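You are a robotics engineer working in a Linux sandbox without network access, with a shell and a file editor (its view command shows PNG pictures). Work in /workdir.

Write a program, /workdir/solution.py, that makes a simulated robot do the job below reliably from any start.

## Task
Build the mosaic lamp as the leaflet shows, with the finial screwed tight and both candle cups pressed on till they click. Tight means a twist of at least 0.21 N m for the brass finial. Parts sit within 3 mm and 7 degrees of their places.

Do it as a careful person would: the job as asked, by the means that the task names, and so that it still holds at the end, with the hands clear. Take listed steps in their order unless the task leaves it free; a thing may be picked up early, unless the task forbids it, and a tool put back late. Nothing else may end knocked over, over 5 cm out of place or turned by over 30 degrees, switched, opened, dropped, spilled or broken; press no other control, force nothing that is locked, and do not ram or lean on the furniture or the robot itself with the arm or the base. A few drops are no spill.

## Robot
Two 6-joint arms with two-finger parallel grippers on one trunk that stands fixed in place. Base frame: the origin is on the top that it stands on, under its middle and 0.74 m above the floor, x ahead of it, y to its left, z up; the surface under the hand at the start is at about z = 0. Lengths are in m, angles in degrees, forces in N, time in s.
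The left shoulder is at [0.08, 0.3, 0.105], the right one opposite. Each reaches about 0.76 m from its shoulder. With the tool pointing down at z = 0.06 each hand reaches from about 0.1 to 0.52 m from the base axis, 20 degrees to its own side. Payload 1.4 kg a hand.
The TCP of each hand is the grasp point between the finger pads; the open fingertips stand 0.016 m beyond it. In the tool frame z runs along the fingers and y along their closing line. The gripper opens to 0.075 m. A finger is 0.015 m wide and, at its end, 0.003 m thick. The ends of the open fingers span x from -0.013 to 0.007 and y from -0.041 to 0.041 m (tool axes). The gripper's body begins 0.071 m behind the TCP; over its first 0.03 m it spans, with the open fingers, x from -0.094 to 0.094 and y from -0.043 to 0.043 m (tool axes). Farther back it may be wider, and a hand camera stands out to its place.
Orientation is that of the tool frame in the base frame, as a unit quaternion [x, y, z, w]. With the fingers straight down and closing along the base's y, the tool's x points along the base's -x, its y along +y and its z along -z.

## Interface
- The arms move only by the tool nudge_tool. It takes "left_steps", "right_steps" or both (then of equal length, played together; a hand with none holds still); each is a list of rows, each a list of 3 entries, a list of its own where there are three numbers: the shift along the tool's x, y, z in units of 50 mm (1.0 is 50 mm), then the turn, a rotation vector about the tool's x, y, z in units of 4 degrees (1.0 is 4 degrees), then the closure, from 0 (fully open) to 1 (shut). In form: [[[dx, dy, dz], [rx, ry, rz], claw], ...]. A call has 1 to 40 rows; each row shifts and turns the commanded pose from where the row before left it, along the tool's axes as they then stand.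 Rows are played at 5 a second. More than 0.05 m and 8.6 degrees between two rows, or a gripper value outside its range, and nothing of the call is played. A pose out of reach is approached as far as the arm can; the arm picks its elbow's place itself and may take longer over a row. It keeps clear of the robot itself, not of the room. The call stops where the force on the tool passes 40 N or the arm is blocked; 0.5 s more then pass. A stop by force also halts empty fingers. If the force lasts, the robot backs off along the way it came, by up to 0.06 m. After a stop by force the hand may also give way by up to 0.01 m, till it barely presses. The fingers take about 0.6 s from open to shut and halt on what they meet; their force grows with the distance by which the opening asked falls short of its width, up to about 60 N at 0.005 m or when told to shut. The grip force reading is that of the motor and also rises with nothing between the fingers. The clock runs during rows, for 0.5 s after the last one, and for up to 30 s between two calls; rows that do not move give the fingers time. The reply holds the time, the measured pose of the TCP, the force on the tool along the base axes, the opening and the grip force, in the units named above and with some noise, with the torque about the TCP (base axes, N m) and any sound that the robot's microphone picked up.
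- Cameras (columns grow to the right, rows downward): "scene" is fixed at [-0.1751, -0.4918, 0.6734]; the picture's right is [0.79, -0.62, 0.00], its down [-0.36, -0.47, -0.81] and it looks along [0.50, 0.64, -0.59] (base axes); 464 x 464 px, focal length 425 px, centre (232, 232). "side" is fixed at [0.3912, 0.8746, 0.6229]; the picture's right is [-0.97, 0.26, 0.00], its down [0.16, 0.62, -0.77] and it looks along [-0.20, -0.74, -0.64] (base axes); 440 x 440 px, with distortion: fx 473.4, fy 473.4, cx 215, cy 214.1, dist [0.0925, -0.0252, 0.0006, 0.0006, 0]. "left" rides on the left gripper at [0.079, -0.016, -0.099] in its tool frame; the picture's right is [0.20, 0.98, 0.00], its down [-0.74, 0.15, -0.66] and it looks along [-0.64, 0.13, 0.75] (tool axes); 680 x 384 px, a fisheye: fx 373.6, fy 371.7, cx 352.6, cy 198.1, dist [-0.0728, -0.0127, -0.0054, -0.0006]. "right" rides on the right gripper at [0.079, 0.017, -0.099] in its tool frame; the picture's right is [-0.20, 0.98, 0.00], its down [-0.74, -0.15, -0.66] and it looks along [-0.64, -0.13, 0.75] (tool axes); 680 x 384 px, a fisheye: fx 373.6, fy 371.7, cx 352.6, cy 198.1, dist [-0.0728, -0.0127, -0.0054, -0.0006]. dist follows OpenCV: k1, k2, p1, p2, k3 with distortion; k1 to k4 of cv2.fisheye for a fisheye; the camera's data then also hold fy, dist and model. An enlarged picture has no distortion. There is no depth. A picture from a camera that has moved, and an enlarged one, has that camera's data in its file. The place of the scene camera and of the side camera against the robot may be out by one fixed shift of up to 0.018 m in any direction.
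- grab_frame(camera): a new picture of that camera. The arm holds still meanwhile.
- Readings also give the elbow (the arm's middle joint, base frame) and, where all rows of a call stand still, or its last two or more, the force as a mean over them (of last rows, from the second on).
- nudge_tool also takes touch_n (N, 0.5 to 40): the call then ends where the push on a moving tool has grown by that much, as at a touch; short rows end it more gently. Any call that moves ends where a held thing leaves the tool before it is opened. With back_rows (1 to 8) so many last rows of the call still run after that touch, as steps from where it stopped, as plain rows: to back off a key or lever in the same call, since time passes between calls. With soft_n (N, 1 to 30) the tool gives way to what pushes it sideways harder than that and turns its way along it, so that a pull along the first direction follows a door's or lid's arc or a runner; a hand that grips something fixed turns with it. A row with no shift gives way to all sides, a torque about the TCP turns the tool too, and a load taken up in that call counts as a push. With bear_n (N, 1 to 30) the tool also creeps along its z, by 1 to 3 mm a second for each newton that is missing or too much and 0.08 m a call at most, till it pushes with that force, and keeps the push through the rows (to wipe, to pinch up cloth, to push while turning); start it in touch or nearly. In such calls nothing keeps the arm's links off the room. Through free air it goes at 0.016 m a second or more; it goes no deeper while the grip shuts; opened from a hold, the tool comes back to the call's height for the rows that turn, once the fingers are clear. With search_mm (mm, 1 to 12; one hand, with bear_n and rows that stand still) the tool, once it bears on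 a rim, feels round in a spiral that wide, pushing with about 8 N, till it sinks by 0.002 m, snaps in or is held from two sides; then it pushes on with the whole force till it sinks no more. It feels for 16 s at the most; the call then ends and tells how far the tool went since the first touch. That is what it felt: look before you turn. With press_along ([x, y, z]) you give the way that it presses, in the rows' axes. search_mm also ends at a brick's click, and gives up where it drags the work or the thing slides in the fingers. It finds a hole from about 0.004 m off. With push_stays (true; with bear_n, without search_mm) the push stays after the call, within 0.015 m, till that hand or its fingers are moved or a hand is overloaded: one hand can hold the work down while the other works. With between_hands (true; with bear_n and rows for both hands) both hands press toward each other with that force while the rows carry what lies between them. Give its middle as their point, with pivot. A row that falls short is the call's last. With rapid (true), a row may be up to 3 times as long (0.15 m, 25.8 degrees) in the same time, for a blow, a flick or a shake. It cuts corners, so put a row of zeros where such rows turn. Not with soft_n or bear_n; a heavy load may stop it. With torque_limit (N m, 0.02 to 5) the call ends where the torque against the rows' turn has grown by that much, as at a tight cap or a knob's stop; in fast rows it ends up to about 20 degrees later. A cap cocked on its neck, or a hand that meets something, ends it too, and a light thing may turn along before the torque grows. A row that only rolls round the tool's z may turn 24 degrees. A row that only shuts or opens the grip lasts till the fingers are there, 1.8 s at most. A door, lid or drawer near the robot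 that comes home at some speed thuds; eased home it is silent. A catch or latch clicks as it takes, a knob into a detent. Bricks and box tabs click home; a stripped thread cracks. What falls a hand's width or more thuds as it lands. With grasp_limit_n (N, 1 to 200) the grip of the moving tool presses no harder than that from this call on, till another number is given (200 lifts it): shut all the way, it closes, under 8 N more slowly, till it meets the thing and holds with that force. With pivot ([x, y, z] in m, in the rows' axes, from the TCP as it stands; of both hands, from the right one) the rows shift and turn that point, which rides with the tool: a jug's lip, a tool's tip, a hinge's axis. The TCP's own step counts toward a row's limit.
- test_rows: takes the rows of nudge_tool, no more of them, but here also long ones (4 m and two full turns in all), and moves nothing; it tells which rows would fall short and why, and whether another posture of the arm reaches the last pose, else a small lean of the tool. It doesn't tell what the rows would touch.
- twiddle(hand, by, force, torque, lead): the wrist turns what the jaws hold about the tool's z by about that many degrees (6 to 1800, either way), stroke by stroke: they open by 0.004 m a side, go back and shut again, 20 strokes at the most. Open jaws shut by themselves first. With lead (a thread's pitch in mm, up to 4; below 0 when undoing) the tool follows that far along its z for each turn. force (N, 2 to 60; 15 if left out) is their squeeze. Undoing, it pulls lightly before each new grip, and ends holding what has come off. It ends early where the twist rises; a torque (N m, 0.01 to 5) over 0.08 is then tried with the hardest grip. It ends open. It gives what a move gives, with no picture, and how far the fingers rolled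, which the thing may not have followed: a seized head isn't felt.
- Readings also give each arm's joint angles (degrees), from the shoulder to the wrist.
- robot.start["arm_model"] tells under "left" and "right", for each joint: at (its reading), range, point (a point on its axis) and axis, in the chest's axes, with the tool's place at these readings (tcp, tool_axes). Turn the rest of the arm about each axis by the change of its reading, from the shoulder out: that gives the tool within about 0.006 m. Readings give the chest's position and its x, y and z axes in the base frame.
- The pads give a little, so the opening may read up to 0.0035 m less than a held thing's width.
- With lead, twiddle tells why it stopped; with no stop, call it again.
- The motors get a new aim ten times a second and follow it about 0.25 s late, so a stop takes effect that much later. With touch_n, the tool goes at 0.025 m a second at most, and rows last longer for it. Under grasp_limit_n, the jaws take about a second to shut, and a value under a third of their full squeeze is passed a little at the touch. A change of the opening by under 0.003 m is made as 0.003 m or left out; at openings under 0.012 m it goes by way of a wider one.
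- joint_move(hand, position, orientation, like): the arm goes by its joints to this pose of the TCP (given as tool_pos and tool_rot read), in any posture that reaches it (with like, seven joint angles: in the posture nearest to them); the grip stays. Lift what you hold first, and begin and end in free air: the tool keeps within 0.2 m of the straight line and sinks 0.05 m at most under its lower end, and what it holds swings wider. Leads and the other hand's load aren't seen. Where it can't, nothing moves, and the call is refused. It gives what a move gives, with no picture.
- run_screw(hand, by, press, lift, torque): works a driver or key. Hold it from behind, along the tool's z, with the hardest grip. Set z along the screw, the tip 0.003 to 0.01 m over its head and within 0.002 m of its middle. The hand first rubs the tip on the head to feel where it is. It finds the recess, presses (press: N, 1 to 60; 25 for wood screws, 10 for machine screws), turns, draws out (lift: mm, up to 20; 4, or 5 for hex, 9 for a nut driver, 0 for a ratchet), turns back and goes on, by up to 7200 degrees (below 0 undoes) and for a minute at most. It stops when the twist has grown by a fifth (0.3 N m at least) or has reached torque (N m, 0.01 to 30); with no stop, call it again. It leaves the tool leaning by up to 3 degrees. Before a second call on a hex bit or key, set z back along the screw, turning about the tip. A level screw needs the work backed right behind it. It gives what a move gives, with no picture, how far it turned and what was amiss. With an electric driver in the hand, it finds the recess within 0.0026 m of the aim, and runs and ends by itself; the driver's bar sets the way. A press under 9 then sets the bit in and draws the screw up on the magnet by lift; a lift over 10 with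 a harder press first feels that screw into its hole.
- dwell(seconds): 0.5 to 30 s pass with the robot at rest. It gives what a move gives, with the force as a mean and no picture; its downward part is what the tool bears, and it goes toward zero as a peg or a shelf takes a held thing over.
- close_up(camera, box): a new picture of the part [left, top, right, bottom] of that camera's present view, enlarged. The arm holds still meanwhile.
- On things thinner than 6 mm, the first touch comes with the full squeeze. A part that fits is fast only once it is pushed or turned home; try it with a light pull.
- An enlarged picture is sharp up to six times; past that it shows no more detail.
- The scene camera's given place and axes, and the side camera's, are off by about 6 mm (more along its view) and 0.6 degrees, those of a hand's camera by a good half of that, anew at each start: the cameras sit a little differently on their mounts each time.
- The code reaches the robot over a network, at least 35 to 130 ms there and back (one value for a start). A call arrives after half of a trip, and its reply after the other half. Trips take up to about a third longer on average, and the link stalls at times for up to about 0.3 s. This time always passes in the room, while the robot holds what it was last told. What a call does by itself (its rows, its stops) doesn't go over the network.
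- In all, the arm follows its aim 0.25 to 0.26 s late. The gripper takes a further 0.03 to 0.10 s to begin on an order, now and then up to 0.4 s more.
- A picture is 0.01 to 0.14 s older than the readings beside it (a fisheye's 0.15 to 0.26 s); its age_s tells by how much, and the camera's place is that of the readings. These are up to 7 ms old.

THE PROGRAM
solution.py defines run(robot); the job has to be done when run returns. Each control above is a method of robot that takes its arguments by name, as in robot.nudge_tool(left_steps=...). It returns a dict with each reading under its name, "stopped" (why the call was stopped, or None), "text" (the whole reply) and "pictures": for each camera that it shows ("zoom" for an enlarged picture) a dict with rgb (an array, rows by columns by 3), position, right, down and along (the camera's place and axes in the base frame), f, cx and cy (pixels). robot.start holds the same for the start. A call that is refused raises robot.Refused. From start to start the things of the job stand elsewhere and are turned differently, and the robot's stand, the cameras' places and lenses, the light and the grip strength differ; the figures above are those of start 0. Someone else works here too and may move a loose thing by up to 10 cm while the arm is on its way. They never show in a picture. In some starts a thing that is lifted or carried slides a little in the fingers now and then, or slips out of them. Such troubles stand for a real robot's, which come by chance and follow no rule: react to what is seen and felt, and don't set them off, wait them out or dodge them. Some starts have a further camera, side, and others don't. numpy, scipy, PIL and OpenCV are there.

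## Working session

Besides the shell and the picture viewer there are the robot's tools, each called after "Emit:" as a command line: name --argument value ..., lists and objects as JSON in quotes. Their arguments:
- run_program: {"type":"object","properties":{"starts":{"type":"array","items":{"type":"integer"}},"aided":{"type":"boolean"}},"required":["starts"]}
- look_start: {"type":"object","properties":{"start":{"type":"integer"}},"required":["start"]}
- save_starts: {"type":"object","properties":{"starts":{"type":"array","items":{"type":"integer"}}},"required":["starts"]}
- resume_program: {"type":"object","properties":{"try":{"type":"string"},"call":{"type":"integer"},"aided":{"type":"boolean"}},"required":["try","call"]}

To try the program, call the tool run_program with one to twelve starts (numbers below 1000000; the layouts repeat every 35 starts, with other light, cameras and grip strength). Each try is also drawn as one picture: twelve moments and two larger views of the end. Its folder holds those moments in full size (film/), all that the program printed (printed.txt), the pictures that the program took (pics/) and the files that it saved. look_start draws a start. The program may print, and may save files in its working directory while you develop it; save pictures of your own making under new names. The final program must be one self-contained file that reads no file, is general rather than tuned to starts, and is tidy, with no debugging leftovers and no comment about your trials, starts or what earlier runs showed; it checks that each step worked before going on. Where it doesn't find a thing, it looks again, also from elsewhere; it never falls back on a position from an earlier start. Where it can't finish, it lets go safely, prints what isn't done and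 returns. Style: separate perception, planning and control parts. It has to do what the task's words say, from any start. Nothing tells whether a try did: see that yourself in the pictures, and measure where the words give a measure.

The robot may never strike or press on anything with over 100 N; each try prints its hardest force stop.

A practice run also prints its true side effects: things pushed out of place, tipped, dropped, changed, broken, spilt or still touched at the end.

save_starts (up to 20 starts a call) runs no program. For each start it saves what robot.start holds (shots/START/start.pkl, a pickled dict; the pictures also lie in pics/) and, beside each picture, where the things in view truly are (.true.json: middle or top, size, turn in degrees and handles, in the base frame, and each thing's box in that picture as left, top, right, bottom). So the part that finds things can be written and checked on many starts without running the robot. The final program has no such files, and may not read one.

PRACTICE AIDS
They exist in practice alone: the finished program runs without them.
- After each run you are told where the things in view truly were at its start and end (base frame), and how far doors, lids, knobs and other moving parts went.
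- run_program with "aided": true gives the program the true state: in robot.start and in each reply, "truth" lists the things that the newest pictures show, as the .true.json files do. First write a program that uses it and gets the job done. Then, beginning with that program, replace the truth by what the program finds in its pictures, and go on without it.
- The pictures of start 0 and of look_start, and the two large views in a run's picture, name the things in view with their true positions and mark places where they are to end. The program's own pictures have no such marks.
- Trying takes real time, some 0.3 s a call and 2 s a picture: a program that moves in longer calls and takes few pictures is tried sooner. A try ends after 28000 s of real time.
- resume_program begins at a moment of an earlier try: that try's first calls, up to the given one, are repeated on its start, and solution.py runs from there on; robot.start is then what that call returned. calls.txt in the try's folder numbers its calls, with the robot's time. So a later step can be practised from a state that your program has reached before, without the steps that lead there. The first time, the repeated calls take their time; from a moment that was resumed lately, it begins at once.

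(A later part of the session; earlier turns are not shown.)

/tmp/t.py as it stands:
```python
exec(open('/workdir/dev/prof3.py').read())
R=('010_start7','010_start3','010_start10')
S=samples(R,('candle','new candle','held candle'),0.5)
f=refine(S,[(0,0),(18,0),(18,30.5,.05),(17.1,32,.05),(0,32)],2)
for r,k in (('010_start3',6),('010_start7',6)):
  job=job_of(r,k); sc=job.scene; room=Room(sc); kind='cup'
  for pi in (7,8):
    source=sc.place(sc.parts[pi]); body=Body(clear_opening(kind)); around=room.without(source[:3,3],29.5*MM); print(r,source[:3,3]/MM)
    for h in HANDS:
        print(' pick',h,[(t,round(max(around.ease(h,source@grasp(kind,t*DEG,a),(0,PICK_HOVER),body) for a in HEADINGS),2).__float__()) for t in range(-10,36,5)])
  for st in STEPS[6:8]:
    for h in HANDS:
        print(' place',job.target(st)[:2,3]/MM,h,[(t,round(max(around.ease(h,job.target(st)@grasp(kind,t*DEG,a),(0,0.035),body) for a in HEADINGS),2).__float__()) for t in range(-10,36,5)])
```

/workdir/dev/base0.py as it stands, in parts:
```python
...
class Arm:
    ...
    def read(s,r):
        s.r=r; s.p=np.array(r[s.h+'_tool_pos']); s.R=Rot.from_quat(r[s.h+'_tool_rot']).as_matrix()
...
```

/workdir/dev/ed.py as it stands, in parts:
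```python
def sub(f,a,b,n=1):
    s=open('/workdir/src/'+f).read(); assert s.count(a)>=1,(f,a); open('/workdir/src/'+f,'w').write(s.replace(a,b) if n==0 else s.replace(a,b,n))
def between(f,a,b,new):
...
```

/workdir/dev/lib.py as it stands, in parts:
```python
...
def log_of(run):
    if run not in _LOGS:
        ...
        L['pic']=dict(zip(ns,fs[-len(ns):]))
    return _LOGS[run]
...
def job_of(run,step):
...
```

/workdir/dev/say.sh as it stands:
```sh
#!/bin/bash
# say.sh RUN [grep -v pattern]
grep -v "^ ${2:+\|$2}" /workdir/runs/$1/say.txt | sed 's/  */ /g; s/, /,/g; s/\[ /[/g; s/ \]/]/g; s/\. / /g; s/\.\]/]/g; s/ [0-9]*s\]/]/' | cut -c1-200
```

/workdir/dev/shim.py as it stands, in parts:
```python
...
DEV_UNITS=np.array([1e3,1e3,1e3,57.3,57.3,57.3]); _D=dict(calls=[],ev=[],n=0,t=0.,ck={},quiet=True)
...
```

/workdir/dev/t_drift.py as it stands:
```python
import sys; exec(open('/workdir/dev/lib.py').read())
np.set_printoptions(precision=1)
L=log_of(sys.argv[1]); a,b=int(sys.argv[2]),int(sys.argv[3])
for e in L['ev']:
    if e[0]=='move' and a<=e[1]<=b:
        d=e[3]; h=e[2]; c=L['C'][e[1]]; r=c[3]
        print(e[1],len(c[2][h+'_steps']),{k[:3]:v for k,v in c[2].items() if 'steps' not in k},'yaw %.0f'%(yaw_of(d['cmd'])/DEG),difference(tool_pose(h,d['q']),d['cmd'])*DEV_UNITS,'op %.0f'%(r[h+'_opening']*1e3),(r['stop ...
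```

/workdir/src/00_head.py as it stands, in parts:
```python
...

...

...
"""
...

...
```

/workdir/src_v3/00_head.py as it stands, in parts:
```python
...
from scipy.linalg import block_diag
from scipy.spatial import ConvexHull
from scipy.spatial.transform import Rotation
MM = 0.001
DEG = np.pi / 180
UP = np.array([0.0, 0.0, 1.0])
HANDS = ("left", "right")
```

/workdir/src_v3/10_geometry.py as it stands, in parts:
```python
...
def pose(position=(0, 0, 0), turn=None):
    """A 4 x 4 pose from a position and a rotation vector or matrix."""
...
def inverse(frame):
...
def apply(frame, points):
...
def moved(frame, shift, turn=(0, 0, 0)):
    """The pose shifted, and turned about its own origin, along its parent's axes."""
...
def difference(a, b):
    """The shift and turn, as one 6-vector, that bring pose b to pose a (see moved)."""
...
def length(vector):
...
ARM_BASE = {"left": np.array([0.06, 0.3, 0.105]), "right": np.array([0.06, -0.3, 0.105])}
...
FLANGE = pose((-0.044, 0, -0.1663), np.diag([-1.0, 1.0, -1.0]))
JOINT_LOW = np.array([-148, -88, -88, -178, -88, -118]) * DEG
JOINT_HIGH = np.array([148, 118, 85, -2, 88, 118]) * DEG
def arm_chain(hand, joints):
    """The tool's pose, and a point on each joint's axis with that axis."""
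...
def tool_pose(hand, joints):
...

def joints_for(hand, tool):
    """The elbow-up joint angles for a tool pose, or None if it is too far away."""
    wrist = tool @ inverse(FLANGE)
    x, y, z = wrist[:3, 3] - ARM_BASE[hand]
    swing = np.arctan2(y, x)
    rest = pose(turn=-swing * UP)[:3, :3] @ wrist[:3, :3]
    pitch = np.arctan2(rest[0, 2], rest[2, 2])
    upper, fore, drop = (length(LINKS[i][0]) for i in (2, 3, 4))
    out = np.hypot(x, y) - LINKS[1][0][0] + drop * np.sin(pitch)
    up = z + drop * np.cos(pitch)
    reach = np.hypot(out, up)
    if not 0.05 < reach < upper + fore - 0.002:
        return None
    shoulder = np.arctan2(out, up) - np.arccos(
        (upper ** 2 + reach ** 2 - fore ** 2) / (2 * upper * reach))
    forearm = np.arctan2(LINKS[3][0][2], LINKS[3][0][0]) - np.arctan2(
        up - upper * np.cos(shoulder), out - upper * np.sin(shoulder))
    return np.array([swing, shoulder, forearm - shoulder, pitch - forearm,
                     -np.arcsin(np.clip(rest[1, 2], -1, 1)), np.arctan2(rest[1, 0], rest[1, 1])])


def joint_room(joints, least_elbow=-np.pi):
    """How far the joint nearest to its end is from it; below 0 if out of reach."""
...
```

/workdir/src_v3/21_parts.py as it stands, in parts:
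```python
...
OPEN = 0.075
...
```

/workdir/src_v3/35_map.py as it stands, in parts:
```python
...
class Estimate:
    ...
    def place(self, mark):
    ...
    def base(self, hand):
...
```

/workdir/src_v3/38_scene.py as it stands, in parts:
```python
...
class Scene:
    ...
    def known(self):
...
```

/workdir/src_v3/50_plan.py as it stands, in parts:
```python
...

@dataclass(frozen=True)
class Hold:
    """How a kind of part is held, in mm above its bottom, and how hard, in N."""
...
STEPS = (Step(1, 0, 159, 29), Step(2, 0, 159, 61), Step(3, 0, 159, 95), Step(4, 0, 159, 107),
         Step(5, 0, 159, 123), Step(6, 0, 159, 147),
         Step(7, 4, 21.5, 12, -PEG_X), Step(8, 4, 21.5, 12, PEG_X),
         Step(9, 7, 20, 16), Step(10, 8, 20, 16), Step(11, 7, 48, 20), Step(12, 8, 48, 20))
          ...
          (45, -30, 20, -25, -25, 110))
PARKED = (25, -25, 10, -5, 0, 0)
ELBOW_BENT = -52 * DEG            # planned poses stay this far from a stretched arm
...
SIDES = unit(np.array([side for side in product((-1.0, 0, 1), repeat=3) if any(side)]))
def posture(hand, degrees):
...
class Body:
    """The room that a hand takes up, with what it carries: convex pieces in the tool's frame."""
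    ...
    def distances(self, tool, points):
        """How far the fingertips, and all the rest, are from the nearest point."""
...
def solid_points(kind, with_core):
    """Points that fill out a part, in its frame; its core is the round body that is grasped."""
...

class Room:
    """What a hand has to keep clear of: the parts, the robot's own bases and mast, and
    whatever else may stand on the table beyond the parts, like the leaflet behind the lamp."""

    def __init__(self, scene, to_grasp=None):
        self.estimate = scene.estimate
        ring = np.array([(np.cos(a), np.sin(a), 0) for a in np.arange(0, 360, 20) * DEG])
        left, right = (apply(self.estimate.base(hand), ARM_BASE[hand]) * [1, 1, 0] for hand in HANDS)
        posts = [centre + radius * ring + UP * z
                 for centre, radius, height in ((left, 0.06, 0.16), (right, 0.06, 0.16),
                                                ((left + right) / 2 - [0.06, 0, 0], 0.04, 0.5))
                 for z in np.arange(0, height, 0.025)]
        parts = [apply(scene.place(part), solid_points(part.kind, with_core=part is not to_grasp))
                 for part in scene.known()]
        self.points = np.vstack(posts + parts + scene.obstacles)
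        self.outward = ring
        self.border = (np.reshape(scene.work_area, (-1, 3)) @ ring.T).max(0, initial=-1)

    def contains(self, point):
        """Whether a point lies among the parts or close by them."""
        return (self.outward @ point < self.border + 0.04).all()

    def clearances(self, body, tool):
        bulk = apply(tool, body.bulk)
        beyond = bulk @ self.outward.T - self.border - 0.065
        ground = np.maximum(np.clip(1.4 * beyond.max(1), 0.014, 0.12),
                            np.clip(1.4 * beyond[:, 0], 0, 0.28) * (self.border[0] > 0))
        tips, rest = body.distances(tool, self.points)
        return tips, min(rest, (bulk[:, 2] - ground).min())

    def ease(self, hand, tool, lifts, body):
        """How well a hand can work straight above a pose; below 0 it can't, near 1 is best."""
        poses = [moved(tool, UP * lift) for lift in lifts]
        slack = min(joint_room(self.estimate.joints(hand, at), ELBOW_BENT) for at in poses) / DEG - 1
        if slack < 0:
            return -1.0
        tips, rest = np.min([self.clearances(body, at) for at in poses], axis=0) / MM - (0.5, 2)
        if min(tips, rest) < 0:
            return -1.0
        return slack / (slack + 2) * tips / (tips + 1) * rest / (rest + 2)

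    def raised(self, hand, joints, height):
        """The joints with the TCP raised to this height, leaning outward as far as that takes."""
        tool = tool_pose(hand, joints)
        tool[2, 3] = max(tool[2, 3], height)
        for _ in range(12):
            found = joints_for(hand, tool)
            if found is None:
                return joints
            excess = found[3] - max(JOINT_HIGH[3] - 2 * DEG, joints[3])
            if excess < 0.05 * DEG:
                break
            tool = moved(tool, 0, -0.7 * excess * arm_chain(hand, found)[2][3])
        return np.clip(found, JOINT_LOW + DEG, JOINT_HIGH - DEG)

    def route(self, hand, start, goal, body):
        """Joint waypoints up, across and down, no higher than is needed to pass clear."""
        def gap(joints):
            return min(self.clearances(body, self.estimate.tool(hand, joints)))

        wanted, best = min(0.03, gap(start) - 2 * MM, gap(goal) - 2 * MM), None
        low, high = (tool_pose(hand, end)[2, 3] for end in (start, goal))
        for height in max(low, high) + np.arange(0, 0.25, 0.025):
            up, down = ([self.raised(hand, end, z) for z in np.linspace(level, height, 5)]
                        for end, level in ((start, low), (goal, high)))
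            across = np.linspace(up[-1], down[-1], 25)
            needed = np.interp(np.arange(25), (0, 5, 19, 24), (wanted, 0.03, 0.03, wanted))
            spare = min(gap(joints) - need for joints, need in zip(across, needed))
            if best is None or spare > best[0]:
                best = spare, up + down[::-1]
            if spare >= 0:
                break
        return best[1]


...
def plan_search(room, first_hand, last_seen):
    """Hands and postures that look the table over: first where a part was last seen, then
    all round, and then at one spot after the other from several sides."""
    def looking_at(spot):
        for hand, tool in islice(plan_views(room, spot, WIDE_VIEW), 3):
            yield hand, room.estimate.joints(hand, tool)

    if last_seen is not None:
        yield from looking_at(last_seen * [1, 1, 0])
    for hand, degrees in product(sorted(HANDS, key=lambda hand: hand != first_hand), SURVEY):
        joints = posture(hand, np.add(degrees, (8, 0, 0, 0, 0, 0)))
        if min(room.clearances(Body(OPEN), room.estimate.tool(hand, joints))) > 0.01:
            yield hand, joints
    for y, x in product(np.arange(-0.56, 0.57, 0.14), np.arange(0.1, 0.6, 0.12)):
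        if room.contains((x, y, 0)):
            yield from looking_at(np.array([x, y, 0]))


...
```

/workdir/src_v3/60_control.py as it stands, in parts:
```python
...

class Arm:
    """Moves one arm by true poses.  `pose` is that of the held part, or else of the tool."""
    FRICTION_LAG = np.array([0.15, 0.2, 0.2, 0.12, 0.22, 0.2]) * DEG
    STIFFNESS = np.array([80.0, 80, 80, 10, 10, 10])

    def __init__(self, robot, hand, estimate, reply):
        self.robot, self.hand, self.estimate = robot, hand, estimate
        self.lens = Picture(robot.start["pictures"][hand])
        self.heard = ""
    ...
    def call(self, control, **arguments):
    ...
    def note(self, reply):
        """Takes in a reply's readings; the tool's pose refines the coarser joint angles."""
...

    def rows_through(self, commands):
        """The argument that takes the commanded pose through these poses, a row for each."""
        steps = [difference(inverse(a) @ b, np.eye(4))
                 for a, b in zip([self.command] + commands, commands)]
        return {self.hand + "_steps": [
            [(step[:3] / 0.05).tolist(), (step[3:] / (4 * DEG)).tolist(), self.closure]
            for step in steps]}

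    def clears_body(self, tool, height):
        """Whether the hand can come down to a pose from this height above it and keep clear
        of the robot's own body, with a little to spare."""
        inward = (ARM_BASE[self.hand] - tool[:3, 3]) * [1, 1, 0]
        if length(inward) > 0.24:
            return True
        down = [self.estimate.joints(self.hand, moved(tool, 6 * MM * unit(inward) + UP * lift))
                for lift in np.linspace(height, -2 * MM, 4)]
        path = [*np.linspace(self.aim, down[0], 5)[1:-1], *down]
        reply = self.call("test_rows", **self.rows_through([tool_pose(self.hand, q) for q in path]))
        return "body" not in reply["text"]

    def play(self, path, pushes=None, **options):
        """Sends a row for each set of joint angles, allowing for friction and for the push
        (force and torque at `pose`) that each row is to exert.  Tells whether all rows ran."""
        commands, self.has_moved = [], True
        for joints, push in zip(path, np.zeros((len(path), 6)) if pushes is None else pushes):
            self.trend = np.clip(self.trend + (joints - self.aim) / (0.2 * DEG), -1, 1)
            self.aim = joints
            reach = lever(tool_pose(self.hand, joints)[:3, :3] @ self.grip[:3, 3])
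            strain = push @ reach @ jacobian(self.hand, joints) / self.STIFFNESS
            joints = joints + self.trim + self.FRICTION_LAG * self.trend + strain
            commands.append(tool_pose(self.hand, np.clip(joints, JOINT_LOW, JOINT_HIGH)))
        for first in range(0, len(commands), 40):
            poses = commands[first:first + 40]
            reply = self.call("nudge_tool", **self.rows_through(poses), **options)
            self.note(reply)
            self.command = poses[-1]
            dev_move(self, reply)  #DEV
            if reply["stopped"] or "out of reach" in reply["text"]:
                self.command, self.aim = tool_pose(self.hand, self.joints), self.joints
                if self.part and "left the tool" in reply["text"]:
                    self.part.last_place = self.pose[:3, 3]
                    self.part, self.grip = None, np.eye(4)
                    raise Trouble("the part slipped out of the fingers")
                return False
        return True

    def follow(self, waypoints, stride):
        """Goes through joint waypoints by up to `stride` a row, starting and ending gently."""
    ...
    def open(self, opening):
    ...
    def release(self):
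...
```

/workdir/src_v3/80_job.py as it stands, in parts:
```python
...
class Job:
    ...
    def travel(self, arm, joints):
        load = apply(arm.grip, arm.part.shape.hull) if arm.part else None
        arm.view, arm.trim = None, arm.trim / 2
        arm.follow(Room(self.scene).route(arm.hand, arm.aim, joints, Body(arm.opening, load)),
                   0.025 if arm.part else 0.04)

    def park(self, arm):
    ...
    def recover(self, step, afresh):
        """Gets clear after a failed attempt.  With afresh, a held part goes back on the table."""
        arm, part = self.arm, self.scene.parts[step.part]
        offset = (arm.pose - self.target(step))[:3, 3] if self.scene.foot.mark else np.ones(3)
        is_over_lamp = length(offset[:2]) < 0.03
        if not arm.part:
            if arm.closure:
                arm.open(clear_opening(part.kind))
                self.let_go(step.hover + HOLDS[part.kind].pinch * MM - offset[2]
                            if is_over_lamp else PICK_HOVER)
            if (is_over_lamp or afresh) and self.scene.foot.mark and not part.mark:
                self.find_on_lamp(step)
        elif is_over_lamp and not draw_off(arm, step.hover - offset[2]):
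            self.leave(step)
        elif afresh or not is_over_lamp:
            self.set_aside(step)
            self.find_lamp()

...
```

```bash
cd /workdir && python3 dev/t_drift.py 015_start19 250 323 | cut -c1-130; dev/say.sh 015_start21 "twist\|turned\|confirm" | grep -B8 -A8 "thud"
```

```text
251 3 {} yaw 157 [-1.4  1.5 -1.7 -0.   0.7  0.3] op 27 
252 3 {} yaw 157 [-1.6  1.4 -2.4 -0.1  0.9  0.2] op 27 
253 3 {} yaw 157 [-1.5  0.9 -1.3 -0.1  0.9  0.1] op 27 
254 3 {} yaw 157 [-1.8  1.6 -2.1 -0.1  1.1  0.1] op 27 
255 5 {} yaw 157 [-1.6  2.2 -0.8  0.2  1.   0.2] op 27 
256 10 {} yaw -138 [-2.4  1.1  0.2 -0.5  0.7 -1.7] op 27 
257 3 {'gra': 22} yaw -138 [-2.8  0.6 -1.5 -0.3  1.1 -1.4] op 27 
258 20 {'tor': 0.12} yaw 83 [-1.1  1.8  1.1 -0.2 -0.2  0.6] op 27 
259 2 {} yaw 83 [-1.3  1.6 -0.   0.1  0.4  0.3] op 38 
260 20 {} yaw -138 [-0.2  2.4 -1.1 -0.7  0.1  0.2] op 38 
261 3 {'gra': 22} yaw -138 [-0.8  2.6 -1.1 -0.2  0.2  0.1] op 27 
262 20 {'tor': 0.12} yaw 83 [-1.1 -0.7  2.  -1.   0.   0.4] op 27 
263 2 {} yaw 83 [-1.2  0.2 -1.5 -0.5  0.5 -0. ] op 38 
264 20 {} yaw -138 [-0.8  3.4 -1.  -0.5  0.3 -0.2] op 38 
265 3 {'gra': 22} yaw -138 [-0.3  3.  -1.  -0.3  0.3  0.2] op 27 
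266 20 {'tor': 0.12} yaw 83 [-0.8 -1.   2.  -1.  -0.   0.3] op 27 
267 2 {} yaw 83 [-1.5  0.  -1.3 -0.5  0.6  0.3] op 38 
268 20 {} yaw -138 [-0.4  3.9 -0.6 -0.5  0.2 -0.3] op 38 
269 3 {'gra': 22} yaw -138 [ 0.5  4.  -0.7 -0.3  0.2  0.2] op 27 
270 20 {'tor': 0.12} yaw 83 [-1.3 -2.7  2.  -1.9 -0.1  0.2] op 27 
271 2 {} yaw 83 [-0.8  1.8 -0.7 -0.5  0.4  0.3] op 38 
272 20 {} yaw -138 [ 0.1  4.4 -0.7 -0.3 -0.   0. ] op 38 
273 3 {'gra': 22} yaw -138 [ 0.8  4.7 -0.4 -0.2  0.1  0.2] op 27 
274 20 {'tor': 0.12} yaw 83 [-1.3 -2.6  2.5 -2.  -0.   0.4] op 27 
275 2 {} yaw 83 [-0.7  2.5 -0.6 -0.4  0.5  0. ] op 38 
276 20 {} yaw -138 [ 0.5  5.3 -0.2 -0.3  0.  -0. ] op 38 
277 3 {'gra': 22} yaw -138 [ 1.4  4.7 -0.3 -0.4  0.   0.1] op 27 
278 20 {'tor': 0.12} yaw 83 [-1.  -3.6  2.8 -2.3  0.  -0. ] op 27 
279 2 {} yaw 83 [-0.3  3.  -0.4 -0.8  0.3  0. ] op 38 
280 20 {} yaw -138 [ 0.3  5.8 -0.4 -0.2  0.2 -0.3] op 38 
281 3 {'gra': 22} yaw -138 [ 1.7  5.3 -0.3 -0.2 -0.2  0.1] op 27 
282 20 {'tor': 0.12} yaw 83 [-1.1 -3.9  2.9 -2.7 -0.   0.4] op 27 
283 2 {} yaw 83 [ 0.9  3.8 -1.  -0.7  0.2  0.5] op 38 
284 20 {} yaw -138 [ 1.   6.4 -0.2 -0.3  0.1  0.1] op 38 
285 3 {'gra': 22} yaw -138 [ 2.2  6.  -0.1 -0.4 -0.2  0.2] op 27 
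286 20 {'tor': 0.12} yaw 83 [-1.1 -4.1  3.2 -2.9 -0.   0.3] op 27 
287 2 {} yaw 83 [ 0.2  3.6 -1.9 -0.6  0.5  0.5] op 38 
288 20 {} yaw -138 [ 1.   7.1 -0.7 -0.2  0.  -0.3] op 38 
289 3 {'gra': 22} yaw -138 [ 2.7  6.2 -0.7 -0.4 -0.3 -0. ] op 27 
290 20 {'tor': 0.12} yaw 83 [-1.2 -5.   2.3 -2.9  0.1  0.3] op 27 
291 2 {} yaw 83 [ 0.1  3.3 -0.7 -0.5  0.3  0.2] op 38 
292 20 {} yaw -138 [ 1.8  7.9 -0.3 -0.4 -0.1 -0.3] op 38 
293 3 {'gra': 22} yaw -138 [ 3.2  6.9 -0.3 -0.4 -0.3  0.2] op 27 
294 20 {'tor': 0.12} yaw 83 [-1.3 -5.7  2.5 -3.5  0.4 -0.1] op 27 
295 2 {} yaw 83 [ 1.9  6.3 -1.3 -0.4  0.   0.4] op 38 
296 20 {} yaw -138 [ 1.7  8.1 -0.3 -0.5 -0.1 -0.1] op 38 
297 3 {'gra': 22} yaw -138 [ 4.   7.4 -0.2 -0.5 -0.4  0.3] op 27 
298 20 {'tor': 0.12} yaw 83 [-1.4 -6.6  2.9 -3.9  0.6  0.2] op 26 
299 2 {} yaw 83 [ 2.   7.7 -1.1 -0.2  0.2  0.2] op 38 
300 20 {} yaw -138 [ 2.6  9.1 -0.6 -0.3 -0.4  0. ] op 38 
301 3 {'gra': 22} yaw -138 [ 4.3  8.1 -1.  -0.5 -0.4  0.1] op 26 
302 20 {'tor': 0.12} yaw 83 [-1.3 -7.3  2.1 -4.   0.4 -0.4] op 26 
303 2 {} yaw 83 [ 1.5  5.7 -1.7 -0.4  0.2 -0.1] op 38 
304 20 {} yaw -138 [ 2.5 11.1 -1.  -0.  -0.2 -0. ] op 38 
305 3 {'gra': 22} yaw -138 [ 5.   9.1 -0.2 -0.5 -0.8  0.1] op 26 
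306 20 {'tor': 0.12} yaw 83 [-1.6 -8.5  3.2 -4.5  0.4 -0.8] op 26 
307 2 {} yaw 83 [ 3.   6.5 -0.9 -0.6 -0.2  0.1] op 38 
308 20 {} yaw -138 [ 2.3 10.7 -0.5 -0.2 -0.3 -0. ] op 38 
309 3 {'gra': 22} yaw -138 [ 5.1  8.7 -0.5 -0.5 -0.8  0.2] op 26 
310 20 {'tor': 0.12} yaw 83 [-1.6 -8.2  2.1 -4.7  0.5 -0.2] op 26 
311 2 {} yaw 83 [ 1.6  8.3 -0.5 -0.6  0.3  0.3] op 38 
312 20 {} yaw -138 [ 2.5 11.2 -0.2 -0.3 -0.4 -0.3] op 38 
313 3 {'gra': 22} yaw -138 [ 6.   9.9 -0.1 -0.3 -1.1  0.1] op 25 
314 20 {'tor': 0.12} yaw 83 [ -1.7 -10.4   3.3  -5.3   0.4  -0.5] op 24 
315 2 {} yaw 83 [ 2.7  9.4 -1.1 -0.5 -0.1  0.3] op 38 
316 20 {} yaw -138 [ 3.5 11.6 -0.8 -0.2 -0.5  0. ] op 38 
317 3 {'gra': 22} yaw -138 [ 6.4 10.2 -0.9 -0.4 -0.8  0.2] op 26 
318 20 {'tor': 0.12} yaw 83 [ -1.7 -10.    2.2  -5.4   0.5  -0.3] op 26 
319 2 {} yaw 83 [ 1.7  8.4 -1.2 -0.6  0.2  0.2] op 38 
320 20 {} yaw -138 [ 3.4 12.1 -0.  -0.3 -0.4 -0.3] op 38 
321 3 {'gra': 22} yaw -138 [ 6.7 11.2 -0.3 -0.5 -0.9  0.4] op 25 
322 20 {'tor': 0.12} yaw 83 [ 18.  -11.8   3.7  -5.1  -3.1  61.4] op 0 stopped in row 12 (l
323 2 {} yaw 144 [-3.7  3.  -1.7  0.6  0.9  0.1] op 42 
[399] press 0 [0.1 -0.3 1 0.2 -0.2 -0.1] [0.1 -0.6 0.3] [284,-150,120,-124,0]
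[404] placed 1 [-0.6 -0.7 0.8 0.3 -0.2 0] [284,-150,120,-124,0]
[404] == step 7 cup real 1383
[410] TEXT every row is in reach
[410] anyhow cup right 0 0.65 0.66
[418] shut 0.0569 [-0 -0.8 -0.4 -0.3 0.1 0.1]
[420] TEXT every row is in reach
[420] aside [180.8 109.8 3.8]
[421] TEXT heard: thud | stopped in row 9 (right hand): the held thing left the tool; the commanded pose is now the measured one
[421] TROUBLE the part slipped out of the fingers [284,-150,120,-124,0]
[432] found cup [175.4 -203.8 5.6]
[433] plan cup right 17 0.75 0.75
[442] shut 0.0569 [-0.1 0.9 0.7 0.2 0.1 -0.1]
[447] raw grip [0.2 0.1 0.2 0.3 -0.3 -0.1] 0.6351 0.5712
[447] grip [0.2 0.1 0.2 0.2 -0.3 -0.2] opening 0.0569
[447] base True ['bracket','finial'] [0.3 -0 -0.1] from foot [0.2 79.7 119.1]
[451] above [-0.4 -0.3 0.1 -0.1 0.2 0]
```

```bash
cd /workdir && cat > dev/t_round.py <<'E'
import sys; exec(open('/workdir/dev/lib.py').read())
for run in sorted(glob.glob('runs/015_*')):
    run=run[5:]; L=log_of(run); M={e[1]:e for e in L['ev'] if e[0]=='move'}
    ns=[c[0] for c in L['calls'] if 'torque_limit' in c[2]][1:12]; h=M[ns[0]][2]
    if len(set(np.diff(ns)))>1: ns=ns[:int(np.argmax(np.diff(ns)!=4))]
    err=np.array([difference(tool_pose(h,M[n+2][3]['q']),M[n+2][3]['cmd'])*DEV_UNITS for n in ns])
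    print(run,'observed',np.polyfit(np.arange(len(ns)),err,1)[0])
    n=ns[2]; C0=M[n-1][3]['cmd']
    def net(f):
        C=C0
        for k in range(4):
            for i,(s,t,c) in enumerate(L['C'][n+k][2][h+'_steps']): C=C@f(np.array(s)*.05,np.array(t)*4*DEG,k,i)
        return (difference(C,C0)*DEV_UNITS)[:3]
    print('   asis',net(lambda s,t,k,i:pose(s,t)),'after',net(lambda s,t,k,i:pose(turn=t)@pose(s)),'nogrip',net(lambda s,t,k,i:pose(s,t) if k in(0,2) else np.eye(4)),'big',net(lambda s,t,k,i:pose(s*(length(s)>.5e-3),t)))
    if run.endswith('19'):
        for k in range(4): print(np.array([np.r_[np.array(s)*50,np.array(t)*4] for s,t,c in L['C'][n+k][2][h+'_steps']])[:4])
E
python3 dev/t_round.py
```

```text
015_start11 observed [ 0.06 -0.53  0.1   0.    0.05 -0.02]
   asis [-0.    0.01 -0.52] after [-0.49  2.39 -0.41] nogrip [-0.94 -0.48 -4.56] big [ 0.26 -0.4  -0.66]
015_start13 observed [ 0.14  0.77 -0.03  0.02 -0.04  0.05]
   asis [-0.    0.   -0.49] after [ 1.79 -0.23 -0.47] nogrip [-0.98 -0.7  -4.3 ] big [-0.77  5.49 -0.57]
015_start15 observed [ 0.06  0.12 -0.05  0.06 -0.    0.02]
   asis [-0.    0.01 -0.64] after [ 0.43 -0.05 -0.5 ] nogrip [-1.25 -1.65 -5.01] big [-1.59 -0.56  0.3 ]
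015_start16 observed [-0.37  0.48  0.12 -0.03 -0.03  0.02]
   asis [-0.    0.   -0.49] after [ 1.06  0.75 -0.46] nogrip [-0.84 -0.39 -4.32] big [-1.28 -0.31 -0.58]
015_start18 observed [ 0.09  0.16  0.06  0.   -0.03  0.01]
   asis [-0.    0.01 -0.54] after [ 0.65  1.1  -0.45] nogrip [-1.34 -0.51 -4.64] big [-1.74 -2.14  0.11]
015_start19 observed [ 0.33  0.7   0.01  0.02 -0.05  0.01]
   asis [ 0.   -0.01 -0.48] after [ 0.58 -0.72 -0.49] nogrip [-0.54  0.45 -3.96] big [-1.41  1.38 -1.22]
[[ 2.83  1.23  2.8   1.89  0.68  7.08]
 [-0.31  0.6   0.29  2.02 -0.05  6.57]
 [-0.35  0.68  0.3   2.03 -0.05  6.56]
 [-0.23  0.61  0.25  2.04 -0.05  6.58]]
[[-1.31  0.48 -3.28 -0.67 -0.25  0.18]
 [ 0.    0.    0.    0.    0.    0.  ]]
[[ 1.24 -1.07  0.02 -2.46  0.43 -7.  ]
 [-0.32 -0.4   0.16 -2.09  0.08 -6.65]
 [-0.39 -0.5   0.16 -2.09  0.07 -6.63]
 [-0.05 -0.33  0.05 -2.11  0.07 -6.7 ]]
[[0. 0. 0. 0. 0. 0.]
 [0. 0. 0. 0. 0. 0.]
 [0. 0. 0. 0. 0. 0.]]
015_start21 observed [-0.17 -0.05 -0.28 -0.01 -0.01 -0.03]
   asis [-0.    0.01 -0.52] after [ 1.5   0.1  -0.45] nogrip [-1.07 -0.66 -4.42] big [-0.3   2.66 -0.18]
015_start24 observed [-0.57  0.13 -0.29 -0.02  0.03  0.  ]
   asis [-0.    0.01 -0.52] after [ 1.    0.94 -0.45] nogrip [-1.03 -0.48 -4.46] big [-2.29 -1.36 -0.19]
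015_start25 observed [-0.05 -0.13  0.19 -0.02  0.01 -0.  ]
   asis [ 0.   -0.01 -0.55] after [ 0.4   0.64 -0.52] nogrip [-0.97  0.66 -4.18] big [-1.16  0.46 -0.64]
015_start28 observed [-0.21 -0.44  0.32 -0.03 -0.09  0.02]
   asis [-0.    0.01 -0.54] after [ 0.57  1.36 -0.42] nogrip [-0.99 -0.75 -4.54] big [-1.05 -1.37 -0.14]
```

```bash
cd /workdir && cat > dev/t_round.py <<'E'
import sys; exec(open('/workdir/dev/lib.py').read())
for run in sorted(glob.glob('runs/015_*')):
    run=run[5:]; L=log_of(run); M={e[1]:e for e in L['ev'] if e[0]=='move'}
    ns=[c[0] for c in L['calls'] if 'torque_limit' in c[2]][1:12]; h=M[ns[0]][2]
    if len(set(np.diff(ns)))>1: ns=ns[:int(np.argmax(np.diff(ns)!=4))]
    err=np.array([difference(tool_pose(h,M[n+2][3]['q']),M[n+2][3]['cmd'])*DEV_UNITS for n in ns])
    def net(f):
        out=[]
        for n in ns:
            C=M[n-1][3]['cmd']; d=np.zeros(3)
            for k in range(4):
                for i,(s,t,c) in enumerate(L['C'][n+k][2][h+'_steps']):
                    s=np.array(s)*.05; d+=f(C[:3,:3],s)-C[:3,:3]@s; C=C@pose(s,np.array(t)*4*DEG)
            out.append(d*1e3)
        return np.mean(out,0)
    print(run[9:],'obs',np.polyfit(np.arange(len(ns)),err,1)[0][:3],'base4',net(lambda R,s:(R@s).round(4)),'tool4',net(lambda R,s:R@s.round(4)),'unit2',net(lambda R,s:R@(s/.05).round(2)*.05))
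E
python3 dev/t_round.py
```

```text
11 obs [ 0.06 -0.53  0.1 ] base4 [-0.05 -0.08 -0.08] tool4 [ 0.03 -0.6   0.17] unit2 [ 0.26 -0.25 -1.64]
13 obs [ 0.14  0.77 -0.03] base4 [ 0.03 -0.2  -0.01] tool4 [ 0.16  0.76 -0.02] unit2 [ 0.09 -0.35 -0.53]
15 obs [ 0.06  0.12 -0.05] base4 [-0.42  0.22 -0.16] tool4 [-0.1   0.18 -0.13] unit2 [0.44 0.84 1.66]
16 obs [-0.37  0.48  0.12] base4 [-0.24 -0.18  0.52] tool4 [-0.33  0.5   0.14] unit2 [-0.4   0.02  0.49]
18 obs [0.09 0.16 0.06] base4 [-0.02  0.01  0.74] tool4 [0.07 0.11 0.07] unit2 [0.14 0.05 0.87]
19 obs [0.33 0.7  0.01] base4 [0.34 0.11 0.28] tool4 [0.29 0.73 0.  ] unit2 [ 1.46  4.76 -0.52]
21 obs [-0.17 -0.05 -0.28] base4 [ 0.18 -0.16 -0.58] tool4 [-0.12 -0.03 -0.29] unit2 [ 2.17 -2.24  0.8 ]
24 obs [-0.57  0.13 -0.29] base4 [-0.18 -0.18 -0.45] tool4 [-0.58  0.2  -0.26] unit2 [ 0.49 -0.31  0.82]
25 obs [-0.05 -0.13  0.19] base4 [0.44 0.3  0.15] tool4 [ 0.01 -0.13  0.18] unit2 [2.01 0.76 0.25]
28 obs [-0.21 -0.44  0.32] base4 [-0.02  0.37 -0.06] tool4 [-0.47 -0.46  0.32] unit2 [ 1.21 -1.27  0.01]
```

```bash
cd /workdir && sed -e 's/s=np.array(s)\*.05; d+=f(C\[:3,:3\],s)-C\[:3,:3\]@s;/s=np.array(s)*.05; w=np.array(t)*4; d+=(f(C[:3,:3],w)-C[:3,:3]@w)\/1e3;/' -e "s/print(run\[9:\].*/print(run[9:],'obs',np.polyfit(np.arange(len(ns)),err,1)[0][3:],'deg2',net(lambda R,s:R@s.round(2)),'rad4',net(lambda R,s:R@(s*DEG).round(4)\/DEG))/" dev/t_round.py > /tmp/t.py && python3 /tmp/t.py
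```

```text
11 obs [ 0.    0.05 -0.02] deg2 [ 0.02  0.04 -0.02] rad4 [ 0.01  0.01 -0.01]
13 obs [ 0.02 -0.04  0.05] deg2 [ 0.02 -0.03  0.05] rad4 [-0.01  0.02 -0.04]
15 obs [ 0.06 -0.    0.02] deg2 [ 0.04 -0.01  0.  ] rad4 [0.01 0.   0.01]
16 obs [-0.03 -0.03  0.02] deg2 [-0.04 -0.02  0.01] rad4 [-0.  0.  0.]
18 obs [ 0.   -0.03  0.01] deg2 [-0.02 -0.01  0.01] rad4 [-0.01  0.   -0.02]
19 obs [ 0.02 -0.05  0.01] deg2 [ 0.01 -0.04  0.  ] rad4 [0.01 0.01 0.  ]
21 obs [-0.01 -0.01 -0.03] deg2 [ 0.   -0.   -0.03] rad4 [ 0.01 -0.01  0.01]
24 obs [-0.02  0.03  0.  ] deg2 [-0.02  0.01  0.01] rad4 [-0.03 -0.02 -0.  ]
25 obs [-0.02  0.01 -0.  ] deg2 [-0.01 -0.    0.01] rad4 [-0.   -0.01  0.01]
28 obs [-0.03 -0.09  0.02] deg2 [-0.02 -0.02  0.03] rad4 [-0.01  0.02 -0.01]
```

```bash
cd /workdir && cat dev/t_plan.py; python3 dev/t_links.py >/dev/null; cat shots/3/pics/*scene*.true.json | head -c 1500
```

```text
exec(open('dev/lib.py').read())
import time
for run in sys.argv[1:]:
    L=log_of(run); o=[]
    for k in L['ck']:
        job=job_of(run,k); s=STEPS[k]; p=job.scene.parts[s.part]
        if not p.mark: continue
        t=time.time(); P=plan_transfers(Room(job.scene,p),p.kind,tilts_for(p.kind),job.scene.place(p),PICK_HOVER,job.target(s),s.hover)
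        o.append(f"{p.kind[:4]}:{len(P)}"+(" %s%d %.2f %.2f"%(P[0].dbg[0][0],*P[0].dbg[1:]) if P else '')+' %.0fs'%(time.time()-t))
    print(run,' | '.join(o))
    t=time.time(); print(len(list(plan_search(Room(job.scene),'left',np.array([.18,.11,0])))),time.time()-t)
{"time_s": 0.0, "things": [{"name": "brass bell", "centre": [0.335, 0.27, 0.02], "size": [0.056, 0.056, 0.032], "yaw": -90.0, "tilt": 0, "foot_top_z": [0.004, 0.036], "box": [163, 179, 186, 200]}, {"name": "blue eye bead", "centre": [0.185, 0.19, 0.021], "size": [0.041, 0.041, 0.034], "yaw": -90.0, "tilt": 0, "foot_top_z": [0.004, 0.038], "box": [136, 217, 155, 236]}, {"name": "brass collar", "centre": [0.335, 0.11, 0.01], "size": [0.034, 0.034, 0.012], "yaw": -90.0, "tilt": 0, "foot_top_z": [0.004, 0.016], "box": [212, 213, 226, 225]}, {"name": "two-armed bracket", "centre": [0.26, 0.195, 0.016], "size": [0.186, 0.028, 0.024], "yaw": -90.0, "tilt": 0, "foot_top_z": [0.004, 0.028], "box": [143, 196, 199, 237]}, {"name": "red bead", "centre": [0.185, 0.275, 0.016], "size": [0.031, 0.031, 0.024], "yaw": -90.0, "tilt": 0, "foot_top_z": [0.004, 0.028], "box": [116, 206, 130, 219]}, {"name": "votive candle", "centre": [0.272, -0.281, 0.02], "size": [0.036, 0.036, 0.032], "yaw": 46.0, "tilt": 0, "foot_top_z": [0.004, 0.036], "box": [324, 304, 345, 329]}, {"name": "mosaic shade", "centre": [0.34, -0.28, 0.039], "size": [0.058, 0.055, 0.07], "yaw": -90.0, "tilt": 0, "foot_top_z": [0.004, 0.074], "box": [342, 270, 374, 313]}, {"name": "votive candle", "centre": [0.239, -0.393, 0.02], "size": [0.036, 0.036, 0.032], "yaw": -175.0, "tilt": 0, "foot_top_z": [0.004, 0.036], "box": [361, 345, 384, 372]}, {"name": "mosaic shade", "centre": [0.34, -0.39, 0.039], "size": [0.058, 0.055, 0.07], 
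```

View /tmp/a.png

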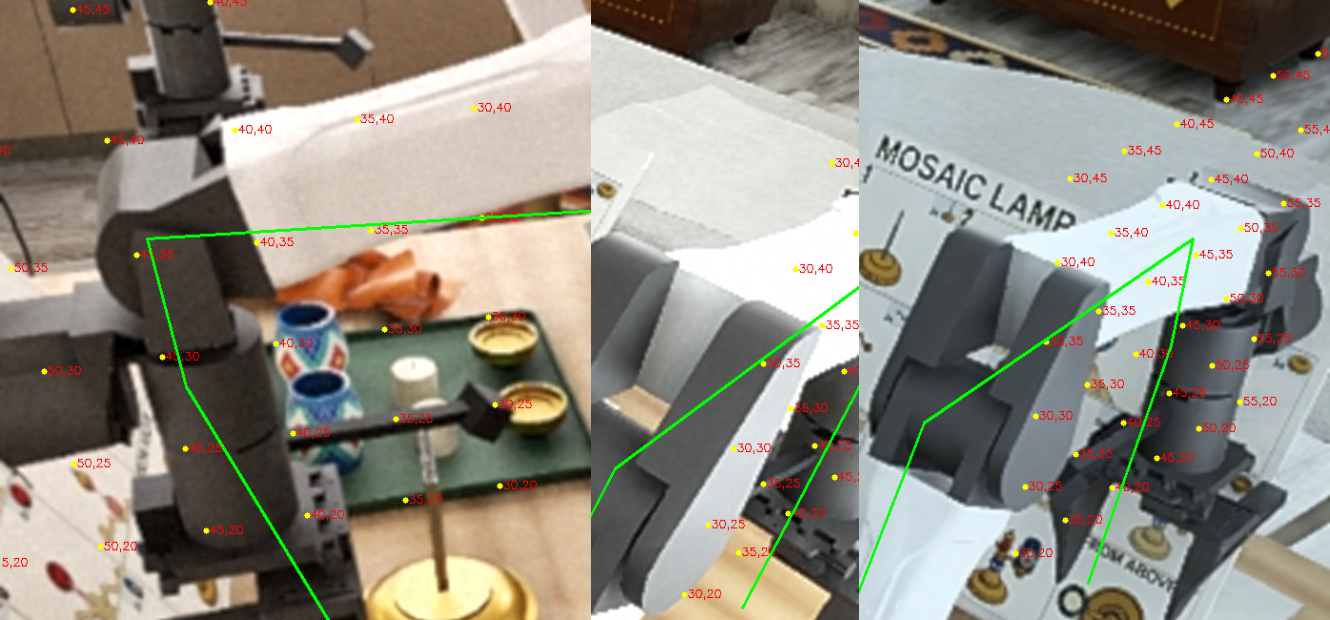

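```bash
cd /workdir && cat > /tmp/e.py <<'E'
exec(open('dev/ed.py').read())
f='60_control.py'
between(f,'    def rows_through(self','    def clears_body','''    def rows_through(self, poses, longest=1.0):
        """Rows that take the commanded pose through these poses, each with the pose that it
        leads to.  The robot takes a row to the nearest 0.1 mm and 0.01 degrees."""
        command = self.command
        for goal in poses:
            pieces = np.inf
            while pieces > 1:
                shift, turn = difference(inverse(command) @ goal, np.eye(4)).reshape(2, 3)
                pieces = 1 + max(length(shift) / 0.049, length(turn) / (8.5 * DEG)) // longest
                shift, degrees = (shift / pieces).round(4), (turn / pieces / DEG).round(2)
                command = command @ pose(shift, degrees * DEG)
                yield [(shift / 0.05).tolist(), (degrees / 4).tolist(), self.closure], command

''')
sub(f,'''        reply = self.call("test_rows", **self.rows_through([tool_pose(self.hand, q) for q in path]))
        return "body" not in reply["text"]
''','''        rows = [row for row, _ in self.rows_through([tool_pose(self.hand, q) for q in path], 100)]
        return "body" not in self.call("test_rows", **{self.hand + "_steps": rows})["text"]
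''')
sub(f,'''        for first in range(0, len(commands), 40):
            poses = commands[first:first + 40]
            reply = self.call("nudge_tool", **self.rows_through(poses), **options)
            self.note(reply)
            self.command = poses[-1]
''','''        rows = self.rows_through(commands)
        while batch := list(islice(rows, 40)):
            options[self.hand + "_steps"] = [row for row, _ in batch]
            reply = self.call("nudge_tool", **options)
            self.note(reply)
            self.command = batch[-1][1]
''')

f='10_geometry.py'
sub(f,'''def joints_for(hand''','''def link_balls(hand, joints):
    """The middles of balls of LINK_RADIUS that take up the arm, from its upper half on."""
    _, (_, shoulder, elbow, wrist, hub, _), axes = arm_chain(hand, joints)
    return np.vstack([np.linspace(shoulder, elbow, 7)[3:], np.linspace(elbow, wrist, 7)[1:],
                      hub + np.outer((0, 0.035, 0.07), axes[4])])


def joints_for(hand''')
sub(f,'JOINT_LOW =','LINK_RADIUS = 0.047\nJOINT_LOW =')

f='50_plan.py'
sub(f,'PARKED = (25,','PARKED = (45,')
between(f,'class Room:','@dataclass\nclass Plan','''class Room:
    """What an arm has to keep clear of: the parts, the robot's own bases and mast, the other
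    arm where it parks, and whatever else may stand beyond the parts, like the leaflet."""

    def __init__(self, scene, to_grasp=None):
        self.estimate = scene.estimate
        ring = np.array([(np.cos(a), np.sin(a), 0) for a in np.arange(0, 360, 20) * DEG])
        left, right = (apply(self.estimate.base(hand), ARM_BASE[hand]) * [1, 1, 0] for hand in HANDS)
        posts = [centre + radius * ring + UP * z
                 for centre, radius, height in ((left, 0.06, 0.16), (right, 0.06, 0.16),
                                                ((left + right) / 2 - [0.06, 0, 0], 0.04, 0.5))
                 for z in np.arange(0, height, 0.025)]
        parts = [apply(scene.place(part), solid_points(part.kind, with_core=part is not to_grasp))
                 for part in scene.known()]
        self.points = {hand: KDTree(np.vstack(posts + parts + scene.obstacles + [parked_arm(other)]))
                       for hand, other in zip(HANDS, HANDS[::-1])}
        self.outward = ring
        self.border = (np.reshape(scene.work_area, (-1, 3)) @ ring.T).max(0, initial=-1)

    def contains(self, point):
        """Whether a point lies among the parts or close by them."""
        return (self.outward @ point < self.border + 0.04).all()

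    def headroom(self, points):
        """How far the points stay above the trays and all that may stand beyond the parts."""
        beyond = points @ self.outward.T - self.border - 0.065
        ground = np.maximum(np.clip(1.4 * beyond.max(1), 0.014, 0.12),
                            np.clip(1.4 * beyond[:, 0], 0, 0.28) * (self.border[0] > 0))
        return (points[:, 2] - ground).min()

    def clearances(self, hand, joints, body):
        """How far the fingertips, and all the rest of the arm, are from the nearest thing."""
        tool, points = self.estimate.tool(hand, joints), self.points[hand]
        balls = apply(tool @ inverse(tool_pose(hand, joints)), link_balls(hand, joints))
        tips, rest = body.distances(tool, points.data)
        links = min(points.query(balls, distance_upper_bound=0.1)[0].min(), self.headroom(balls))
        return tips, min(rest, self.headroom(apply(tool, body.bulk)), links - LINK_RADIUS)

    def ease(self, hand, tool, lifts, body):
        """How well a hand can work straight above a pose; below 0 it can't, near 1 is best."""
        postures = [self.estimate.joints(hand, moved(tool, UP * lift)) for lift in lifts]
        slack = min(joint_room(joints, ELBOW_BENT) for joints in postures) / DEG - 1
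        if slack < 0:
            return -1.0
        tips, rest = np.min([self.clearances(hand, q, body) for q in postures], 0) / MM - (0.5, 2)
        if min(tips, rest) < 0:
            return -1.0
        return slack / (slack + 2) * tips / (tips + 1) * rest / (rest + 2)

    def route(self, hand, start, goal, body):
        """Joint waypoints up, across and down, no higher than is needed to pass well clear;
        None if there is no free way."""
        def gaps(postures):
            return np.array([min(self.clearances(hand, joints, body)) for joints in postures])

        at_ends, best, most = min(0.03, *gaps((start, goal)) - 2 * MM), None, -np.inf
        wanted = np.interp(np.arange(25), (0, 5, 19, 24), (at_ends, 0.03, 0.03, at_ends))
        low, high = (tool_pose(hand, end)[2, 3] for end in (start, goal))
        for height in max(low, high) + np.arange(0, 0.3, 0.025):
            up, down = ([raised(hand, end, z) for z in np.linspace(level, height, 5)]
                        for end, level in ((start, low), (goal, high)))
            across = gaps(np.linspace(up[-1], down[-1], 25))
            spare = min(across - wanted)
            if spare > most and min(*across, *gaps(up + down)) > min(at_ends, 2 * MM):
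                best, most = up + down[::-1], spare
            if most >= 0:
                break
        return best


''')
sub(f,'''class Room:''','''def parked_arm(hand):
    """Points on an arm and its hand where it parks."""
    joints = posture(hand, PARKED)
    return np.vstack([*(link_balls(hand, joints)[:, None] + 1.5 * LINK_RADIUS * SIDES),
                      apply(tool_pose(hand, joints), 1.2 * Body(OPEN).corners)])


def raised(hand, joints, height):
    """The joints with the TCP raised to this height, the fingers pointing outward as far as
    that takes."""
    tool, _, axes = arm_chain(hand, joints)
    tool[2, 3] = max(tool[2, 3], height)
    for _ in range(24):
        found = joints_for(hand, tool)
        if found is None or found[2] < min(ELBOW_BENT, joints[2]) - 5 * DEG:
            excess = 5 * DEG
        else:
            excess = found[3] - max(JOINT_HIGH[3] - 2 * DEG, joints[3])
        if excess < 0.05 * DEG:
            return np.clip(found, JOINT_LOW + DEG, JOINT_HIGH - DEG)
        tool = moved(tool, 0, -0.7 * excess * axes[3])
    return joints


class Room:''')
sub(f,'min(room.clearances(Body(OPEN), room.estimate.tool(hand, joints)))','min(room.clearances(hand, joints, Body(OPEN)))')
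sub('00_head.py','import ConvexHull','import ConvexHull, KDTree')

f='80_job.py'
sub(f,'''        arm.view, arm.trim = None, arm.trim / 2
        arm.follow(Room(self.scene).route(arm.hand, arm.aim, joints, Body(arm.opening, load)),
                   0.025 if arm.part else 0.04)
''','''        route = Room(self.scene).route(arm.hand, arm.aim, joints, Body(arm.opening, load))
        if route is None:
            raise NoWay(f"the {arm.hand} arm has no free way")
        arm.view, arm.trim = None, arm.trim / 2
        arm.follow(route, 0.025 if arm.part else 0.04)
''')
sub('60_control.py','''class Arm:''','''class NoWay(Trouble):
    """An arm cannot get to where it was to go, and has not set out."""


class Arm:''')
sub(f,'''        if not arm.part:
            if arm.closure:''','''        if arm.part and arm.closure < 1:
            arm.release()
        if not arm.part:
            if arm.closure:''')
E
python3 /tmp/e.py && cat > dev/t_route.py <<'E'
"""link clearances at the logged poses, and routes between logged travel ends"""
exec(open('dev/lib.py').read())
for run in sys.argv[1:]:
    L=log_of(run); ks=sorted(L['ck']); out=[]
    for k in ks:
        job=job_of(run,k); sc=job.scene; sc.parts[STEPS[k].part].mark=None; room=Room(sc); a=L['ck'][k][0]; b=L['ck'][k+1][0] if k+1 in ks else a+40; lo=[1,1]
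        for e in L['ev']:
            if e[0]=='move' and a<e[1]<=b:
                h=e[2]; q=e[3]['q']; balls=apply(sc.estimate.tool(h,q)@inverse(tool_pose(h,q)),link_balls(h,q))
                lo=np.minimum(lo,(room.points[h].query(balls)[0].min()-LINK_RADIUS,room.headroom(balls)-LINK_RADIUS))
        out.append('%.0f/%.0f'%tuple(lo*1e3))
    print(run,*out)
print(tool_pose('left',posture('left',PARKED))[:3,3])
E
python3 dev/t_route.py $(ls runs | grep 015_) 013_start2 012_start7; grep -h "\] base" runs/015_*/say.txt | awk '{print $4}' | sort | uniq -c;  grep -h -B3 "\] base False" runs/015_*/say.txt | grep "base False" | cut -c1-150
```

```text
015_start11 27/61 34/62 30/106 28/62 34/72 32/63 10/39 17/49 30/63 37/83 45/88 7/36
015_start13 24/51 29/57 26/60 24/52 21/60 23/134 10/76 20/49 32/63 26/57 38/98 23/47
015_start15 18/65 30/51 19/67 24/51 16/43 31/51 32/64 -14/69 30/51
015_start16 21/51 20/54 22/52 24/52 23/74 3/32 20/48 18/49 31/56 28/75 46/111 28/54
015_start18 28/67 28/78 26/132 29/69 48/86 30/78 2/94 18/47 36/78 28/64 54/119 30/72
015_start19 14/52 34/54 25/67 27/56 36/59 27/51 22/54 17/36 16/73 16/59 16/66 17/51
015_start21 26/53 31/59 27/60 26/54 17/59 26/133 21/50 16/46 35/77 25/55 47/121 27/54
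015_start24 27/69 24/53 34/132 27/61 31/70 26/60 23/76 -15/75 28/60 30/76 52/131 29/75
015_start25 25/51 47/68 43/74 43/67 50/74 38/64 38/88 30/72 34/97 29/73 25/51 29/59
015_start28 17/75 29/54 27/132 24/53 28/116 31/133 -19/43 9/44 36/90 27/65 54/128 30/76
013_start2 27/55 46/70 51/103 44/70 58/95 37/65 44/119 35/67 34/126 41/86 39/115 30/62
012_start7
[0.18 0.42 0.22]
     17 False
    101 True
     20 off
[277 424s] base False ['bracket', 'red bead', 'collar'] [-0.  0.  0.] from foot [  0.  -0. 147.]
[247 376s] base False ['bracket'] [-0.1  0.1  0. ] from foot [  0.   -0.2 123. ]
[273 415s] base False ['bracket', 'red bead', 'collar'] [-0. -0. -0.] from foot [ -0.   -0.2 147. ]
[248 391s] base False ['bracket', 'collar'] [-0.1 -0.1  0. ] from foot [ -0.1  -0.1 123. ]
[274 437s] base False ['bracket', 'blue bead', 'red bead', 'collar'] [-0.1  0.1  0. ] from foot [ -0.1  -0.1 147. ]
[459 866s] base False ['cup', 'foot'] [-0.  0.  0.] from foot [ -2.8 -81.8 135.5]
[503 937s] base False ['finial', 'cup', 'foot'] [-0.  0.  0.] from foot [ -2.8 -81.8 135.5]
[580 1061s] base False ['cup', 'foot'] [0. 0. 0.] from foot [ -2.6 -81.8 136. ]
[272 416s] base False ['bracket', 'red bead', 'collar'] [0. 0. 0.] from foot [ -0.   -0.1 147. ]
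[256 404s] base False ['bracket', 'red bead', 'collar'] [-0.  0.  0.] from foot [ -0.1  -0.1 147. ]
[250 378s] base False ['bracket', 'red bead', 'collar'] [-0.  0.  0.] from foot [  0.1   0.1 147. ]
[232 362s] base False ['bracket'] [-0.1  0.1  0. ] from foot [ -0.   -0.2 123. ]
[258 400s] base False ['bracket', 'red bead', 'collar'] [ 0. -0. -0.] from foot [ -0.   -0.2 147. ]
[250 394s] base False ['bracket', 'red bead', 'collar'] [0. 0. 0.] from foot [ -0.1  -0.2 147. ]
[248 379s] base False ['bracket', 'red bead', 'collar'] [ 0. -0.  0.] from foot [  0.1   0.  147. ]
[243 355s] base False ['bracket'] [-0.  0.  0.] from foot [ -0.1   0.  123. ]
[269 394s] base False ['bracket', 'red bead', 'collar'] [-0.   0.1  0. ] from foot [ -0.1   0.  147. ]
```

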